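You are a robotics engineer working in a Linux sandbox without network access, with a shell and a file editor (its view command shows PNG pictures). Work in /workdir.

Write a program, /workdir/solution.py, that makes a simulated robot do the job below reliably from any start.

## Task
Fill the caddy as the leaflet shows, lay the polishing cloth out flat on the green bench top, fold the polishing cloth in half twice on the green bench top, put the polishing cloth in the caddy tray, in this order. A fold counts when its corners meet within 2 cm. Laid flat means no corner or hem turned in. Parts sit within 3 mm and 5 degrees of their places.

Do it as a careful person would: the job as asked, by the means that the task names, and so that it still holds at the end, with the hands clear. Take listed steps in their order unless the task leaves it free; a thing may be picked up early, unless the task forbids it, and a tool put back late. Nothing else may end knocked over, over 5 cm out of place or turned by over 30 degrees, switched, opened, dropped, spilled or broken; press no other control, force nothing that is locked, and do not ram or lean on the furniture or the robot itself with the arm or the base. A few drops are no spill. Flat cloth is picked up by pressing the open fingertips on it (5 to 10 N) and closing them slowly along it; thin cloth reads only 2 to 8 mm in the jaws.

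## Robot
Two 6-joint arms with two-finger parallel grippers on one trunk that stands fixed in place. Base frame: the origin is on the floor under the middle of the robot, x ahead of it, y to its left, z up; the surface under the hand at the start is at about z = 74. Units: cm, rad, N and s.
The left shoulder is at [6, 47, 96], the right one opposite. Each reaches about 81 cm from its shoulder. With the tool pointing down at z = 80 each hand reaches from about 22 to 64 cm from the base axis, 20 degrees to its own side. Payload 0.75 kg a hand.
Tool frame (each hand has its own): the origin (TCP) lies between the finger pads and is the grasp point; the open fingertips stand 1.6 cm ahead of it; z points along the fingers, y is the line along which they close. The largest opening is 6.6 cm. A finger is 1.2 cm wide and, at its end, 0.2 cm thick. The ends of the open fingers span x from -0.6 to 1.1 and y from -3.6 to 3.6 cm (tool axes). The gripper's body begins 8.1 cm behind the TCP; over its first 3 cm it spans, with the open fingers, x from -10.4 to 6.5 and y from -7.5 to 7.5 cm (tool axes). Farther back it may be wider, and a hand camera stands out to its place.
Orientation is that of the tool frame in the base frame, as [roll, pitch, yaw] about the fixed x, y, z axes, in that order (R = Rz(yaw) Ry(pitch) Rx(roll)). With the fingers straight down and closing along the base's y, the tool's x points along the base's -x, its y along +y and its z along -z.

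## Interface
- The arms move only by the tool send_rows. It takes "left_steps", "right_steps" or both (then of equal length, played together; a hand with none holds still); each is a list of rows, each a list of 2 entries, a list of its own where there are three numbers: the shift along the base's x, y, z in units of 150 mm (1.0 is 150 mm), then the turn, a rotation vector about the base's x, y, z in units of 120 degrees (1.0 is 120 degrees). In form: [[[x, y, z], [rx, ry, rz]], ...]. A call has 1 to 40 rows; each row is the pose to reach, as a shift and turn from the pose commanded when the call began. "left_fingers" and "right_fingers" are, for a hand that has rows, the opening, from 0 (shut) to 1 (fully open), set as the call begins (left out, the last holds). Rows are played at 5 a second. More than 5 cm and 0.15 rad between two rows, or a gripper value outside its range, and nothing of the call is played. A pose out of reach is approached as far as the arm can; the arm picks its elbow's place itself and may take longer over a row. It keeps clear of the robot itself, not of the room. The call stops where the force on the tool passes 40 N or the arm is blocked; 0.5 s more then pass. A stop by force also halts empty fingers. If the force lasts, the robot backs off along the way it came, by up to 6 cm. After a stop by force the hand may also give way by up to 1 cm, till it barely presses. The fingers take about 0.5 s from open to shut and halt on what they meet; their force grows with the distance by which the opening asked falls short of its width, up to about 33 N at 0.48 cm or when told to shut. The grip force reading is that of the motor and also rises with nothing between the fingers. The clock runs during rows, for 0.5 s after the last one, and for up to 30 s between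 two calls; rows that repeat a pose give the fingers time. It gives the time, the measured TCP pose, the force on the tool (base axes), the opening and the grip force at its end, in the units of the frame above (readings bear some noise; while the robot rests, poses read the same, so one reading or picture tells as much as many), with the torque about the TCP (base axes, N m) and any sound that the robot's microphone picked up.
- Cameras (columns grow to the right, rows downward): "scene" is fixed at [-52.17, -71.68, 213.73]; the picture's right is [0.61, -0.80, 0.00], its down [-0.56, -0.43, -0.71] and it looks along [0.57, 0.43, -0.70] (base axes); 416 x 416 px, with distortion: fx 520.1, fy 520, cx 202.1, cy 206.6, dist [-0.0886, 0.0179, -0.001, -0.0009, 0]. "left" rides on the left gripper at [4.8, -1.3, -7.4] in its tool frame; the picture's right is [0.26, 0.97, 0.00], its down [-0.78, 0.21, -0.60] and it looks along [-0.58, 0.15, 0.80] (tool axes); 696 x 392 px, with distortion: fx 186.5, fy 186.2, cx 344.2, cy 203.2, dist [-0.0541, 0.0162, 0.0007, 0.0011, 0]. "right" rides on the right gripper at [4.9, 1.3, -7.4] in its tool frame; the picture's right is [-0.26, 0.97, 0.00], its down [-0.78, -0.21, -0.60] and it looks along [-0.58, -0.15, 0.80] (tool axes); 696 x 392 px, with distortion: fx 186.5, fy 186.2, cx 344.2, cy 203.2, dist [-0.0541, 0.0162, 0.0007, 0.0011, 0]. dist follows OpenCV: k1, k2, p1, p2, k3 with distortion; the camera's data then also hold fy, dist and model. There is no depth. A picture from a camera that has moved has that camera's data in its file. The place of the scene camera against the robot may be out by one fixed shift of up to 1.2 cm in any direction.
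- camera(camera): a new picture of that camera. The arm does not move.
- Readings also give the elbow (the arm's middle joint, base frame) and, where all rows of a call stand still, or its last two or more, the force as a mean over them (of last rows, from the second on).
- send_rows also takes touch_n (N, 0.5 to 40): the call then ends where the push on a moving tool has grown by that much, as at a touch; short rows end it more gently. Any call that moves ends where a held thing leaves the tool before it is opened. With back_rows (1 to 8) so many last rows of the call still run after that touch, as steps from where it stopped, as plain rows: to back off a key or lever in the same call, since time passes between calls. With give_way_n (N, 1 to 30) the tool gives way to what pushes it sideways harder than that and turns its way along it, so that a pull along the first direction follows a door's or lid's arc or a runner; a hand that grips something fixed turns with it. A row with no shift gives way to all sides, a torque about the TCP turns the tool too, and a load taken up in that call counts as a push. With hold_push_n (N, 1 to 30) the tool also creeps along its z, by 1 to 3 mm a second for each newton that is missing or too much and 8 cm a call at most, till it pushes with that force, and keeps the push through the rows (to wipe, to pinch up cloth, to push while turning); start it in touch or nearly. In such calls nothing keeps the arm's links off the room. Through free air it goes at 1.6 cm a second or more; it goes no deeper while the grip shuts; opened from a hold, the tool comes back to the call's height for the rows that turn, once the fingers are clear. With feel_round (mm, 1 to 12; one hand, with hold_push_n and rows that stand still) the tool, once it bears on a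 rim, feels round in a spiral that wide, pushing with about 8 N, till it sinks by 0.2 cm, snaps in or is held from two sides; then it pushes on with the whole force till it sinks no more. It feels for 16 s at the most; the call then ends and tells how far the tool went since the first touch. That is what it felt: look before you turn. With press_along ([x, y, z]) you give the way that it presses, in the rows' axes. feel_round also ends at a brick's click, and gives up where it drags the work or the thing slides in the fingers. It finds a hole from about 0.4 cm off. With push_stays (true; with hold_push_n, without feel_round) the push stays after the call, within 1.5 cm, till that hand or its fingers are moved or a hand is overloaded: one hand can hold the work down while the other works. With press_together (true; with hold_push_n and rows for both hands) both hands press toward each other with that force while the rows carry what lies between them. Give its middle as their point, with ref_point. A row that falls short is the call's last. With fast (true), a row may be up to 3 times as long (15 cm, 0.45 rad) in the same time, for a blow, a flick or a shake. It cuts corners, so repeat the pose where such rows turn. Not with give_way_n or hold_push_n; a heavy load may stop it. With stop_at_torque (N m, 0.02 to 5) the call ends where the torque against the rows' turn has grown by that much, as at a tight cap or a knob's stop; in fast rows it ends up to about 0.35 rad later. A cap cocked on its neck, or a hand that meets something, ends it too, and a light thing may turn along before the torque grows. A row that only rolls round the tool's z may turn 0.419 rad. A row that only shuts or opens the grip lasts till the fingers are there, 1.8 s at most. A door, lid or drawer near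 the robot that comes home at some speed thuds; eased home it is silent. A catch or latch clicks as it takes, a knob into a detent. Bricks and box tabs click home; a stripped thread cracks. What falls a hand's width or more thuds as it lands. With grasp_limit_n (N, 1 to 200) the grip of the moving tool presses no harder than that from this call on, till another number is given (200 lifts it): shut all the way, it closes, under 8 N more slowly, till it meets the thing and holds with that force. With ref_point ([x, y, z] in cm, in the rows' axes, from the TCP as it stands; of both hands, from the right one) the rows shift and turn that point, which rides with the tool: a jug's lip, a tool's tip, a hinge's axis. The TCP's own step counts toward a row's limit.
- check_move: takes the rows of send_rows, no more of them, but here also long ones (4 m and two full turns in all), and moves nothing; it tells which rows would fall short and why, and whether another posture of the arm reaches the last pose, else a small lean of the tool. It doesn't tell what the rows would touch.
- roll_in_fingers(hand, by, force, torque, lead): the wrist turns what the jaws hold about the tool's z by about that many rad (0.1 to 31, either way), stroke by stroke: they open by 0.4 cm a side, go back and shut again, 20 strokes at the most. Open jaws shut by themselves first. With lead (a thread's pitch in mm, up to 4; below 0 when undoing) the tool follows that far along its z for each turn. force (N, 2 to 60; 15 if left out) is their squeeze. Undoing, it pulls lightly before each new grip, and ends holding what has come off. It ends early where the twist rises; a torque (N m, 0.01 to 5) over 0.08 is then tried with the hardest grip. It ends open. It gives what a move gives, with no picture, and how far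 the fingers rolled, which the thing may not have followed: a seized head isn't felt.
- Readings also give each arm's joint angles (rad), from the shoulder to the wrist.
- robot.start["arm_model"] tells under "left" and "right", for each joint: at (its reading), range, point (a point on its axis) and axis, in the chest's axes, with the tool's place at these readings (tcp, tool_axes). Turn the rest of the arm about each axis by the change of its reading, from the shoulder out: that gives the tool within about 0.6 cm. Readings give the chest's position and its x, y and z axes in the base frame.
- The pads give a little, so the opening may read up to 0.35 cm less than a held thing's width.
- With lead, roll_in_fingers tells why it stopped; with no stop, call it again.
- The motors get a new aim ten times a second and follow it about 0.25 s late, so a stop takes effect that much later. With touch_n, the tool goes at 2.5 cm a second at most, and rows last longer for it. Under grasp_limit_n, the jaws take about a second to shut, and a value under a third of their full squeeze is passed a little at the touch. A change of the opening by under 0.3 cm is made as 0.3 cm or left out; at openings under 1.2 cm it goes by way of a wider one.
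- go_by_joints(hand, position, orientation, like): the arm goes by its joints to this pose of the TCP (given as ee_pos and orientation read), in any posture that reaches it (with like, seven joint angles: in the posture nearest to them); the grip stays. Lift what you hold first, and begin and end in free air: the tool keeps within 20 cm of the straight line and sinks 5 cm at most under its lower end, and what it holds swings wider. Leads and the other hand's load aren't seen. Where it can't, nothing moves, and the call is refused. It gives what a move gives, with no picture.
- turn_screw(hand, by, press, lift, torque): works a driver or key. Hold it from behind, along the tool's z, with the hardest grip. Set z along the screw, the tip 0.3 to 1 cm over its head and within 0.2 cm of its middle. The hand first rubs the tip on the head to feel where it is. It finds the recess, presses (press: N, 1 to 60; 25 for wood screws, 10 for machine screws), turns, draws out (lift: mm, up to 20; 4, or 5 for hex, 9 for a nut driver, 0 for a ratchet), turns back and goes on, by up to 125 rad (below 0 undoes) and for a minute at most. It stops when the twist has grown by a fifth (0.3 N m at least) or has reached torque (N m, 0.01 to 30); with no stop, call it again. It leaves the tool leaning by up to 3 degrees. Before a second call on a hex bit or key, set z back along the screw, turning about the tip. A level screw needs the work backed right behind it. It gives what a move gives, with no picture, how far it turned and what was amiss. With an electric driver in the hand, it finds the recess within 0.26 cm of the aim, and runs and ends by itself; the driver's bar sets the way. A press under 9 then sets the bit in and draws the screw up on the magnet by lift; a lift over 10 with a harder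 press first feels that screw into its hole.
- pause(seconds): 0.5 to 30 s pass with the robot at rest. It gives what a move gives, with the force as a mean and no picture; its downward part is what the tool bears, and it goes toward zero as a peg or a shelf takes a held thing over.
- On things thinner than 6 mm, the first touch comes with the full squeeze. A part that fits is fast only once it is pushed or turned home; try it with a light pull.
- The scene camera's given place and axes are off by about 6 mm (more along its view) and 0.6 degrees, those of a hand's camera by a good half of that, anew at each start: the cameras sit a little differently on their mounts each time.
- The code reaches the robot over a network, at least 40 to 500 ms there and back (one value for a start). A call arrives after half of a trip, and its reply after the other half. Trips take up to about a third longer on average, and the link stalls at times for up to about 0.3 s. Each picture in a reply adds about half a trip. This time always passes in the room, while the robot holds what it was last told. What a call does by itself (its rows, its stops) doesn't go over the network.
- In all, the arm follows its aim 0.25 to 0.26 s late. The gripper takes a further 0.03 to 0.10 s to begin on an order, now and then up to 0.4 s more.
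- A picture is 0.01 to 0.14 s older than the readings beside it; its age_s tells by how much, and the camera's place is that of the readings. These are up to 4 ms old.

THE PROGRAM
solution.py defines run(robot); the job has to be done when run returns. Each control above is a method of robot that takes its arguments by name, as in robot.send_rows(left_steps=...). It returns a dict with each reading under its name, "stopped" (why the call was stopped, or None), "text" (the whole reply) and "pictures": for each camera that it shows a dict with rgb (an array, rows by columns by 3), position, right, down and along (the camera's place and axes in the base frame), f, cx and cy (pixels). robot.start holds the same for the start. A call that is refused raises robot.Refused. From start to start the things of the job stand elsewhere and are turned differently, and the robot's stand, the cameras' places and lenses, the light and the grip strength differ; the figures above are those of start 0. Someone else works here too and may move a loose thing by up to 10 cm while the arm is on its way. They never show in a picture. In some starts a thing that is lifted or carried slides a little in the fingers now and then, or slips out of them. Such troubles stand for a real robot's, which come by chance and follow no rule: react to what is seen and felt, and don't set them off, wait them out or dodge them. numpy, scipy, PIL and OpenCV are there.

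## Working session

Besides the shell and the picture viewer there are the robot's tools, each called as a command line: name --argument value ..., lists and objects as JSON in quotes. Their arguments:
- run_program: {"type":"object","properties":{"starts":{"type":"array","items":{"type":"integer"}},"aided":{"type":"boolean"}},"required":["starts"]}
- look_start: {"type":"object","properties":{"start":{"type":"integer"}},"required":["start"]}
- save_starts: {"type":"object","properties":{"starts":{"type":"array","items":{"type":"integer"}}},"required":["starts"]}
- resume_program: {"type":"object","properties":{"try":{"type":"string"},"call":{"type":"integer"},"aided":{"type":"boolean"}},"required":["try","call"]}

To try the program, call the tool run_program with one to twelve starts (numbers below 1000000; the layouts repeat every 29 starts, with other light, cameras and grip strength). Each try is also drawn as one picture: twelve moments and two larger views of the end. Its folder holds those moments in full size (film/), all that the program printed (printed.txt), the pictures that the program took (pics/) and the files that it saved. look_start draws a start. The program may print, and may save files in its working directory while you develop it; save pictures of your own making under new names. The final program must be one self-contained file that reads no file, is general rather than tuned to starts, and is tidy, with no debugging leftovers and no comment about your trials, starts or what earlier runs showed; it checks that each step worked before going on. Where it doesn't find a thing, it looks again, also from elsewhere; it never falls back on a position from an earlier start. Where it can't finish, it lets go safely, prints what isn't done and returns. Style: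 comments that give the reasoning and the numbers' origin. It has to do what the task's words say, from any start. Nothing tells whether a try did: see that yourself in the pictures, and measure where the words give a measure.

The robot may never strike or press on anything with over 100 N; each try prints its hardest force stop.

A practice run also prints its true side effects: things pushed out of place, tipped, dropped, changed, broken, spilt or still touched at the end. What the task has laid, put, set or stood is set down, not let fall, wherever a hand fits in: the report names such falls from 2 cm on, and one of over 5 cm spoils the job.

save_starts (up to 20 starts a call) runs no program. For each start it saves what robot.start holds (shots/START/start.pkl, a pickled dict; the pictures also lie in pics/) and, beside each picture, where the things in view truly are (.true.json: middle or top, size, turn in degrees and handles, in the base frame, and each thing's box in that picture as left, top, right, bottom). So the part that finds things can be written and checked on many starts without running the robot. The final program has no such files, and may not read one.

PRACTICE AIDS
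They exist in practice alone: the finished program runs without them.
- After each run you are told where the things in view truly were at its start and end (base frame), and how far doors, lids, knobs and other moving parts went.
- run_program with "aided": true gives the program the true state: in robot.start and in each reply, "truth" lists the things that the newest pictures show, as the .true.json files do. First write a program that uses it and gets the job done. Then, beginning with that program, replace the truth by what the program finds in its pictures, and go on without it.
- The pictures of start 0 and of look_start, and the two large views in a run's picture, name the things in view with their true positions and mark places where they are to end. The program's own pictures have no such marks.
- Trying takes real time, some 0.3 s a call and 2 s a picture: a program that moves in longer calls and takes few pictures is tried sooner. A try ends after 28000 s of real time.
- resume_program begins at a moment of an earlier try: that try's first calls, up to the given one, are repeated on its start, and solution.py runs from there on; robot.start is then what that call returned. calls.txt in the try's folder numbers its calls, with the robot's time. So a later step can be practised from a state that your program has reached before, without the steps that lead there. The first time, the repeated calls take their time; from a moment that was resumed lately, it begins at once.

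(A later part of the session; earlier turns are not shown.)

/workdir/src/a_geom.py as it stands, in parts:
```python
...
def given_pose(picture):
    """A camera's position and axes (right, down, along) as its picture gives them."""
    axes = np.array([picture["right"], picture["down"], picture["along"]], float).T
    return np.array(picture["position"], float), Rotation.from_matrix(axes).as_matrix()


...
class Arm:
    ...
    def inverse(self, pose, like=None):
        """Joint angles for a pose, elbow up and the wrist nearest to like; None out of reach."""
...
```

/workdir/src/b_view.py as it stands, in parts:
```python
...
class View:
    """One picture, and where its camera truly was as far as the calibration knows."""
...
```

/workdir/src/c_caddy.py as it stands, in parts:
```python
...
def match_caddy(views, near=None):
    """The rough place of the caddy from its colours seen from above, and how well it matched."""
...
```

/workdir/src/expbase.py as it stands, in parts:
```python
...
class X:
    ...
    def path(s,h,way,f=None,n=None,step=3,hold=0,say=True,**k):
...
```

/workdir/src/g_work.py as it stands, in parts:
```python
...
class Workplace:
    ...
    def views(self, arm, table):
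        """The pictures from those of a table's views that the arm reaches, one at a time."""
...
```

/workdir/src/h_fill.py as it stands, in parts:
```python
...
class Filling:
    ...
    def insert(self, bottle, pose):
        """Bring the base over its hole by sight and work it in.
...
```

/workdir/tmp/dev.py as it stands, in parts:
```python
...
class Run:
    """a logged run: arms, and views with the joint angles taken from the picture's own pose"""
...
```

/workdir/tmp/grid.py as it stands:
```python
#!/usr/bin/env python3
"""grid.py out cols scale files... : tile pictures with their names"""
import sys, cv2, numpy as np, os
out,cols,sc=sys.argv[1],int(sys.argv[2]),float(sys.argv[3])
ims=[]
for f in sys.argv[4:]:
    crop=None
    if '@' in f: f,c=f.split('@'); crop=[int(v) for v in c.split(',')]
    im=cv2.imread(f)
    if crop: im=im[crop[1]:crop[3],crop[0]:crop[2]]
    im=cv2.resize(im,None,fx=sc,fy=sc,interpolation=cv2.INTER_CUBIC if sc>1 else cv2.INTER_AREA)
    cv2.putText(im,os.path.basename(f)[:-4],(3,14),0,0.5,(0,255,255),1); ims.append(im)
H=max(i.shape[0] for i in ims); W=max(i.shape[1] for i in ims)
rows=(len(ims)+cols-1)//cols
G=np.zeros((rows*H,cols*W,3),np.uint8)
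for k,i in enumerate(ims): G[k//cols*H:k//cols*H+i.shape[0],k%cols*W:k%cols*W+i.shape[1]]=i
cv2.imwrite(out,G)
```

```bash
cd /workdir; cat src/c_caddy.py; python3 tmp/grid.py tmp/v.png 3 0.9 runs/023_start445/pics/000_scene.png runs/023_start445/pics/000_left.png runs/023_start445/pics/000_right.png $(ls runs/023_start445/pics/*left.png | sed -n 2,4p)
```

```text
# ---------------------------------------------------------------- the caddy

# The caddy's own frame: origin under its middle, x from the tray to the block with the holes.
# Its sizes were measured in the hand cameras' pictures.
CADDY_HALF = np.array([15.0, 11.0])
CADDY_TOP, CADDY_FLOOR, CADDY_WALL = 3.2, 0.6, 0.7
BLOCK_X, HOLE_X, TRAY_X = 6.44, 10.72, -4.0
HOLES = {"oil": (8.62, 1.5), "wax": (3.85, 2.0), "lube": (-0.51, 1.1), "gloss": (-4.57, 1.7),
         "string": (-8.83, 1.3)}      # y and radius, left to right as in the leaflet
BLOOM = 0.37                          # px by which a bright edge spreads in the pictures


def caddy_pose(place):
    """The caddy's frame for its place (x, y, yaw)."""
    return at_height(place, BENCH_Z), rot_z(place[2])


def in_caddy(place, point):
    origin, rot = caddy_pose(place)
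    return origin + np.asarray(point, float) @ rot.T


def behind_block(place, eye, points):
    """Which of the points the caddy's block hides from eye."""
    origin, rot = caddy_pose(place)
    eye, way = (eye - origin) @ rot, (points - eye) @ rot + 1e-9
    low = (np.array([BLOCK_X, -CADDY_HALF[1], 0]) - eye) / way
    high = (np.array([*CADDY_HALF, CADDY_TOP]) - eye) / way
    enter = np.minimum(low, high).max(-1)
    return (enter > 0) & (enter < np.minimum(np.maximum(low, high).min(-1), 0.995))


def wood(view):
    return view.hue_near(24, 7) * ramp(view.sat, 0.2, 0.3)


def match_caddy(views, near=None):
    """The rough place of the caddy from its colours seen from above, and how well it matched."""
    def kinds(view):
        block = view.hue_near(46, 11) * ramp(view.sat, 0.2, 0.28) * ramp(view.sat, 0.75, 0.65)
        return block, wood(view), view.bench()

    def pattern(x, y):
        outside = np.maximum(np.abs(x) - CADDY_HALF[0], np.abs(y) - CADDY_HALF[1])
        hole = np.any([np.hypot(x - HOLE_X, y - at) < r for at, r in HOLES.values()], axis=0)
        return (2.0 * ((outside < 0) & (x > BLOCK_X) & ~hole), (outside < 0) & (x < BLOCK_X),
                (outside > 0.5) & (outside < 2.5))

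    xs, ys = np.arange(10, 85, 0.5), np.arange(-30, 75, 0.5)
    yaws = np.radians(np.arange(-45, 46, 3) if near is None else np.degrees(near[2]) + np.arange(-10, 11, 2))
    return match_shape(votes_from_above(views, kinds, xs, ys, BENCH_Z + 2.5), xs, ys, pattern, 21,
                       yaws, near)


def caddy_edges(eye):
    """Points on the caddy's outlines as seen from eye: point, tangent, outward, kind.

    Kinds: 0 the block's top, 1 a hole, 2 the dark wood against the bench.
    """
    rows = []

    def line(a, b, outward, kind):
        a, b = np.array(a, float), np.array(b, float)
        count = int(norm(b - a))
        rows.extend((a + (b - a) * (k + 0.5) / count, unit(b - a), outward, kind)
                    for k in range(count))

    (x, y), top = CADDY_HALF, CADDY_TOP
    line([x, -y, top], [x, y, top], [1, 0, 0], 0)
    line([BLOCK_X, 1 - y, top], [BLOCK_X, y - 1, top], [-1, 0, 0], 0)
    for side in (1, -1):
        line([BLOCK_X, y * side, top], [x, y * side, top], [0, side, 0], 0)
        z = 0.0 if eye[1] * side > y else top - 0.06      # a wall's foot or its rim is outermost
        line([-x, y * side, z], [BLOCK_X, y * side, z], [0, side, 0], 2)
    z = 0.0 if eye[0] < -x else top - 0.06
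    line([-x, -y, z], [-x, y, z], [-1, 0, 0], 2)
    for at, radius in HOLES.values():
        rows.extend(([HOLE_X, at, top] + flat(a) * radius, flat(a + np.pi / 2), -flat(a), 1)
                    for a in np.arange(16) * np.pi / 8)
    return [np.array(column, float) for column in zip(*rows)]


def nudged(pose, change):
    return pose[0] + change[:3], rot_of(change[3:]) @ pose[1]


def register(view, place, reaches, spread, bottles=()):
    """The camera's pose in the caddy's frame, fitted to the caddy's edges in the picture.

    reaches are the search distances in px, round by round; spread is how far (cm, rad) the
    view's own pose may be off. Returns the pose, its covariance and how many edge points fit.
    """
    origin, rot = caddy_pose(place)
    first = (rot.T @ (view.pose[0] - origin), rot.T @ view.pose[1])
    scale, change = np.repeat(spread, 3), np.zeros(6)
    for reach in reaches:
        pose = nudged(first, change)
        points, tangents, outward, kind = caddy_edges(pose[0])
        pixels, normals = edge_normals(view, points, tangents, outward, pose)
        steps = np.arange(-reach - 3, reach + 3.1, 0.5)
        across = pixels[:, None] + normals[:, None] * steps[:, None]
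        colour = sample(view.rgb, across)
        red, green, blue = np.moveaxis(colour, -1, 0)
        wall = (kind == 2)[:, None]
        fall = -2 * gaussian_filter1d(np.where(wall, 2 * (red - green), red + green - blue),
                                      1.5, axis=1, order=1)
        pale = (red > green - 3) & (green > 0.72 * red) & (blue < 0.88 * green) & (red > 90)
        brown, bench = (red > green) & (red > 40), (green > red) & (green > 50)
        allowed = np.where(wall, np.roll(brown, 4, 1) & np.roll(bench, -4, 1), np.roll(pale, 4, 1))
        free = sample(view.free, across) > 0.99
        offset, strength = strongest_peak(
            fall, allowed & np.roll(free, 5, 1) & np.roll(free, -5, 1), steps, reach)
        # While the search is wide, a hole could be taken for its neighbour.
        use = (strength > 8) & ((kind != 1) | (reach < 7))
        for bottle in bottles:
            use &= ~bottle.hides(in_caddy(place, pose[0]), in_caddy(place, points), 0.3)
        found = pixels + normals * offset[:, None]

        def misfit(c):
            off = ((view.project(points[use], nudged(first, c)) - found[use]) * normals[use]).sum(1)
            return np.r_[off + BLOOM, 0.5 * c / scale]

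        fit = least_squares(misfit, change, loss="cauchy", f_scale=max(0.4, reach / 5),
                            x_scale=[1, 1, 1, 0.04, 0.04, 0.04], max_nfev=12)
        change = fit.x
    # Neighbouring edge points err alike, so each counts as no better than 0.5 px.
    return (nudged(first, change), 0.25 * np.linalg.inv(fit.jac.T @ fit.jac + 1e-6 * np.eye(6)),
            int((np.abs(fit.fun[:-6]) < 0.7).sum()))


class Calibration:
    """The arms' reading errors and the caddy's place, fitted together to views of the caddy.

    The readings come from the motors and are off by degrees, mostly at the wrist, and each
    camera sits some millimetres off on its mount; both stay the same during a job.
    """

    # What is expected, from the robot's description: joint offsets, then the camera's mount.
    EXPECTED = np.r_[np.radians([0.7, 1.0, 1.0, 2.5, 2.5, 2.5]), [0.3] * 3, [0.005] * 3]
    # What no fixed offset explains (play and sag), in cm and rad.
    UNEXPLAINED = np.diag(np.repeat([0.06, 0.002], 3) ** 2)

    def __init__(self, arms, place):
        self.arms, self.place, self.sights = arms, place, []

    def add(self, view):
        """Use one more view; False if the caddy doesn't show well enough in it."""
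        known = sum(seen.arm is view.arm for seen, _, _ in self.sights) >= 2
        if known:
            sight = register(view, self.place, (8, 5, 3, 2.5), (1.0, 0.03))
        else:
            rough = match_caddy([view], self.place)[0]
            sight = register(view, rough, (14, 10, 6, 4, 3, 2.5), (2.0, 0.1))
        if sight[2] < 70:
            return False
        weight = np.linalg.cholesky(np.linalg.inv(sight[1] + self.UNEXPLAINED)).T
        self.sights.append((view, sight[0], weight))
        self.solve()
        return True

    def misfit(self, values):
        self.place = values[:3]
        for arm, errors in zip(self.arms, values[3:].reshape(2, 12)):
            arm.offsets, arm.mount = errors[:6], errors[6:]
        origin, rot = caddy_pose(self.place)
        out = []
        for view, (p, axes), weight in self.sights:
            eye, eye_axes = view.arm.camera(view.q)
            out.append(weight @ np.r_[rot.T @ (eye - origin) - p, vector_of(rot.T @ eye_axes @ axes.T)])
        return np.r_[np.ravel(out), values[3:] / np.tile(self.EXPECTED, 2)]

    def solve(self):
        first = np.concatenate([self.place] + [np.r_[arm.offsets, arm.mount] for arm in self.arms])
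        fit = least_squares(self.misfit, first, loss="soft_l1", f_scale=2.5,
                            x_scale=np.r_[1, 1, 0.02, np.tile(self.EXPECTED, 2)], max_nfev=20)
        self.errors = norm(self.misfit(fit.x)[:-24].reshape(-1, 6)) / np.sqrt(6)
        for arm in self.arms:
            arm.goal = arm.pose
```

View /workdir/tmp/v.png

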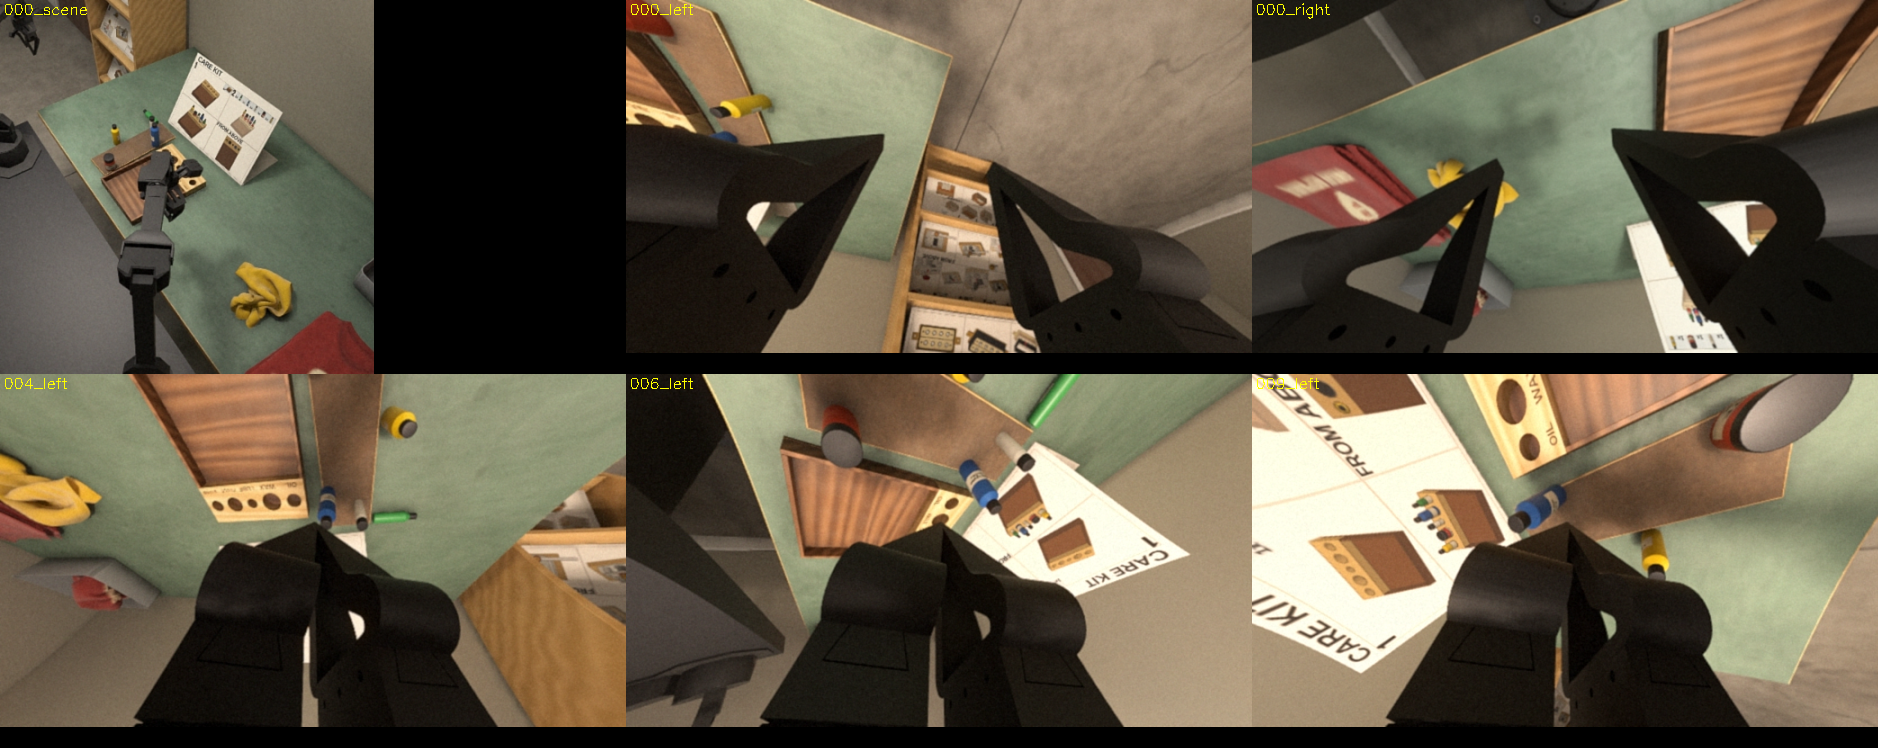

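```bash
cd /workdir; cat > tmp/s2.py <<'E'
import sys; sys.path.insert(0,'/workdir/tmp')
from dev import *
r=Run('023_start445',from_pic=False)
arms=r.arms
V=[View(r.first['scene'])]
for a in arms:
    pic=r.first[a.name]; p,R=given_pose(pic); R=R@a.eye[1].T; a.q=a.inverse((p-R@a.eye[0],R)); a.width=6.6; V.append(View(pic,a))
print(match_caddy(V)); print(match_caddy(V[:1])); print(match_caddy(V+r.views[:1])); print(match_caddy(r.views[:1]))
E
python3 tmp/s2.py; sed -n 1,163p src/b_view.py
```

```text
(array([45., 28.,  0.]), np.float64(0.37647878511355876))
(array([45.5, 28. ,  0. ]), np.float64(0.16342866824624316))
(array([43.5, 16.5,  0. ]), np.float64(0.9170612272669058))
(array([43. , 16.5,  0. ]), np.float64(0.6584177819757514))


# ---------------------------------------------------------------- pictures

BENCH_GREEN = (0.89, 1.0, 0.85)       # the bench's red, green and blue in an average picture


def finger_hull(grow=0.0):
    """Corners of one finger in tool axes, with y measured outward from its inner face.

    A wedge with a round hump on the camera's side, triangulated from the hand cameras.
    """
    hump = [(2.0 + 0.9 * np.cos(a), y, -5.1 + 0.9 * np.sin(a))
            for a in np.radians([-40, 0, 30, 60, 90]) for y in (0.0, 2.5)]
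    rest = [(x, y, TIP) for x in (-0.6, 0.9) for y in (0.0, 0.25)] + [
        (x, y, z) for x, z in ((-2.0, -5.6), (2.2, -6.6), (0.0, -7.5)) for y in (0.0, 2.6)]
    corners = np.array(hump + rest)
    return corners + grow * np.sign(corners - [0.2, 0.1, -3.0])


def colours_of(rgb):
    """Hue in degrees, saturation from 0 to 1 and value from 0 to 255, with the cast taken out.

    The bench is in every picture, so its green serves as the reference for the white balance.
    """
    smooth = cv2.GaussianBlur(rgb, (0, 0), 0.7)
    hue, sat, val = cv2.split(cv2.cvtColor(smooth, cv2.COLOR_RGB2HSV))
    bench = (hue > 62) & (hue < 170) & (sat > 0.08) & (sat < 0.3) & (val > 90) & (val < 240)
    if bench.sum() > 3000:
        smooth *= np.median(smooth[bench][:, 1:2] / smooth[bench], axis=0) * np.float32(BENCH_GREEN)
    return cv2.split(cv2.cvtColor(smooth, cv2.COLOR_RGB2HSV))


def ramp(values, zero, one):
    return np.clip((values - zero) / (one - zero), 0, 1)


class View:
    """One picture, and where its camera truly was as far as the calibration knows."""

    def __init__(self, picture, arm=None):
        self.rgb = np.asarray(picture["rgb"], np.float32)
        self.size = np.array(self.rgb.shape[1::-1])
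        self.focal = np.array([picture["f"], picture.get("fy", picture["f"])], float)
        self.centre = np.array([picture["cx"], picture["cy"]], float)
        self.dist = np.array(picture.get("dist", np.zeros(5)), float)
        self.arm = arm
        self.pose = given_pose(picture)
        self.hue, self.sat, self.val = colours_of(self.rgb)
        self.cache = {}
        self.free = np.ones(self.rgb.shape[:2], np.float32)      # 0 where the fingers hide things
        if arm:
            self.q, self.width = arm.q.copy(), arm.width
            self.refresh()

    def refresh(self):
        """Take up the arm's present calibration."""
        self.pose = self.arm.camera(self.q)
        p, rot = self.arm.forward(self.q + self.arm.offsets)
        self.free[:], self.cache = 1, {}
        for side in (1, -1):
            corners = p + ((finger_hull(0.12) + [0, self.width / 2, 0]) * [1, side, 1]) @ rot.T
            # Points along the edges too, as the corners next to the lens leave the picture.
            shares = np.linspace(0, 1, 12)[:, None, None, None]
            pixels = self.project(corners * shares + corners[:, None] * (1 - shares), spread=20)
            pixels = pixels[pixels[..., 0] > -9e3]
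            cv2.fillConvexPoly(self.free, cv2.convexHull(pixels.astype(np.int32)), 0)

    def project(self, points, pose=None, spread=6.0):
        """Pixels of points; far outside for those behind the camera or beyond its lens model."""
        p, rot = pose or self.pose
        c = (np.asarray(points, float) - p) @ rot
        x, y = np.moveaxis(c[..., :2] / np.maximum(c[..., 2:], 1e-3), -1, 0)
        r2 = x * x + y * y
        k1, k2, p1, p2, _ = self.dist
        gain = 1 + k1 * np.minimum(r2, 6) + k2 * np.minimum(r2, 6) ** 2
        pixels = np.stack([x * gain + 2 * p1 * x * y + p2 * (r2 + 2 * x * x),
                           y * gain + 2 * p2 * x * y + p1 * (r2 + 2 * y * y)], -1)
        pixels = pixels * self.focal + self.centre
        pixels[(r2 > spread) | (c[..., 2] < 0.3)] = -1e4
        return pixels

    def rays(self, pixels):
        pixels = np.asarray(pixels, float)
        lens = np.array([[self.focal[0], 0, self.centre[0]], [0, self.focal[1], self.centre[1]],
                         [0, 0, 1]])
        xy = cv2.undistortPointsIter(pixels.reshape(-1, 1, 2), lens, self.dist, None, None,
                                     (3, 30, 1e-6)).reshape(-1, 2)
        return unit(np.c_[xy, np.ones(len(xy))] @ self.pose[1].T).reshape(*pixels.shape[:-1], 3)

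    def on_level(self, pixels, z):
        """Where the pixels' rays meet the level z."""
        rays = self.rays(pixels)
        return self.pose[0] + rays * ((z - self.pose[0][2]) / np.minimum(rays[..., 2:], -1e-3))

    def hue_near(self, hue, within):
        """1 for pixels within so many degrees of a hue, falling to 0 at half as many again."""
        return ramp(np.abs(wrap(self.hue - hue, 360)), 1.5 * within, within)

    def bench(self):
        return self.hue_near(108, 36) * ramp(self.sat, 0.05, 0.09) * ramp(self.sat, 0.38, 0.3)


def sample(image, pixels):
    """The image at these pixels, interpolated; 0 outside it."""
    flat_list = np.asarray(pixels, np.float32).reshape(-1, 2)
    padded = np.vstack([flat_list, np.zeros((-len(flat_list) % 256 or 256, 2), np.float32)])
    values = cv2.remap(image, padded.reshape(-1, 256, 2), None, cv2.INTER_LINEAR)
    tail = image.shape[2:]
    return values.reshape(-1, *tail)[:len(flat_list)].reshape(*np.shape(pixels)[:-1], *tail)


def grid(xs, ys, z):
    return np.stack(np.broadcast_arrays(xs[:, None], ys[None, :], z), -1)


def edge_normals(view, points, tangents, outward, pose=None):
    """Pixels of points on an outline, and the outward unit normals there in the picture."""
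    pixels = view.project(points, pose)
    along = unit(view.project(points + 0.05 * tangents, pose) - pixels)
    normals = np.c_[-along[:, 1], along[:, 0]]
    flip = np.sign(((view.project(points + 0.05 * outward, pose) - pixels) * normals).sum(1))
    return pixels, normals * flip[:, None]


def strongest_peak(strength, allowed, steps, reach):
    """For each row, the offset and height of the best peak within reach, nearer ones favoured."""
    peak = (strength >= np.roll(strength, 1, 1)) & (strength >= np.roll(strength, -1, 1))
    score = np.where(peak & allowed & (np.abs(steps) <= reach),
                     strength * np.exp(-0.5 * (steps / reach) ** 2), 0)
    rows, i = np.arange(len(score)), np.clip(score.argmax(1), 1, len(steps) - 2)
    before, at, after = (strength[rows, i + k] for k in (-1, 0, 1))
    fine = 0.5 * (before - after) / np.minimum(before - 2 * at + after, -1e-6)
    return steps[i] + np.clip(fine, -1, 1) * (steps[1] - steps[0]), score[rows, i]


def match_shape(votes, xs, ys, pattern, reach, yaws, near=None):
    """The place (x, y, yaw) where a shape fits best into maps of votes, and its mean vote.

    pattern(x, y) gives a weight map for each map of votes, in the shape's own frame, out to
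    reach cm. With near, only places within 5 cm of it count.
    """
    cells = np.arange(-reach, reach + 0.01, xs[1] - xs[0])
    best = (None, -np.inf)
    for yaw in yaws:
        weights = pattern(*np.moveaxis(grid(cells, cells, 0.0) @ rot_z(yaw), -1, 0)[:2])
        score = sum(cv2.filter2D(v, -1, w.astype(np.float32), borderType=cv2.BORDER_CONSTANT)
                    for v, w in zip(votes, weights)) / sum(w.sum() for w in weights)
        if near is not None:
            score[np.hypot(xs[:, None] - near[0], ys - near[1]) > 5] = -np.inf
        i, j = np.unravel_index(score.argmax(), score.shape)
        if score[i, j] > best[1]:
            best = (np.array([xs[i], ys[j], yaw]), score[i, j])
    return best


def votes_from_above(views, kinds, xs, ys, z):
    """For each kind of colour, a map of the level z: +1 for each view that shows it, else -1."""
    total = 0
    for view in views:
        maps = (2 * np.dstack(kinds(view)) - 1) * (view.free * (view.val > 35))[..., None]
        total = total + sample(maps.astype(np.float32), view.project(grid(xs, ys, z)))
    return cv2.split(total)
```

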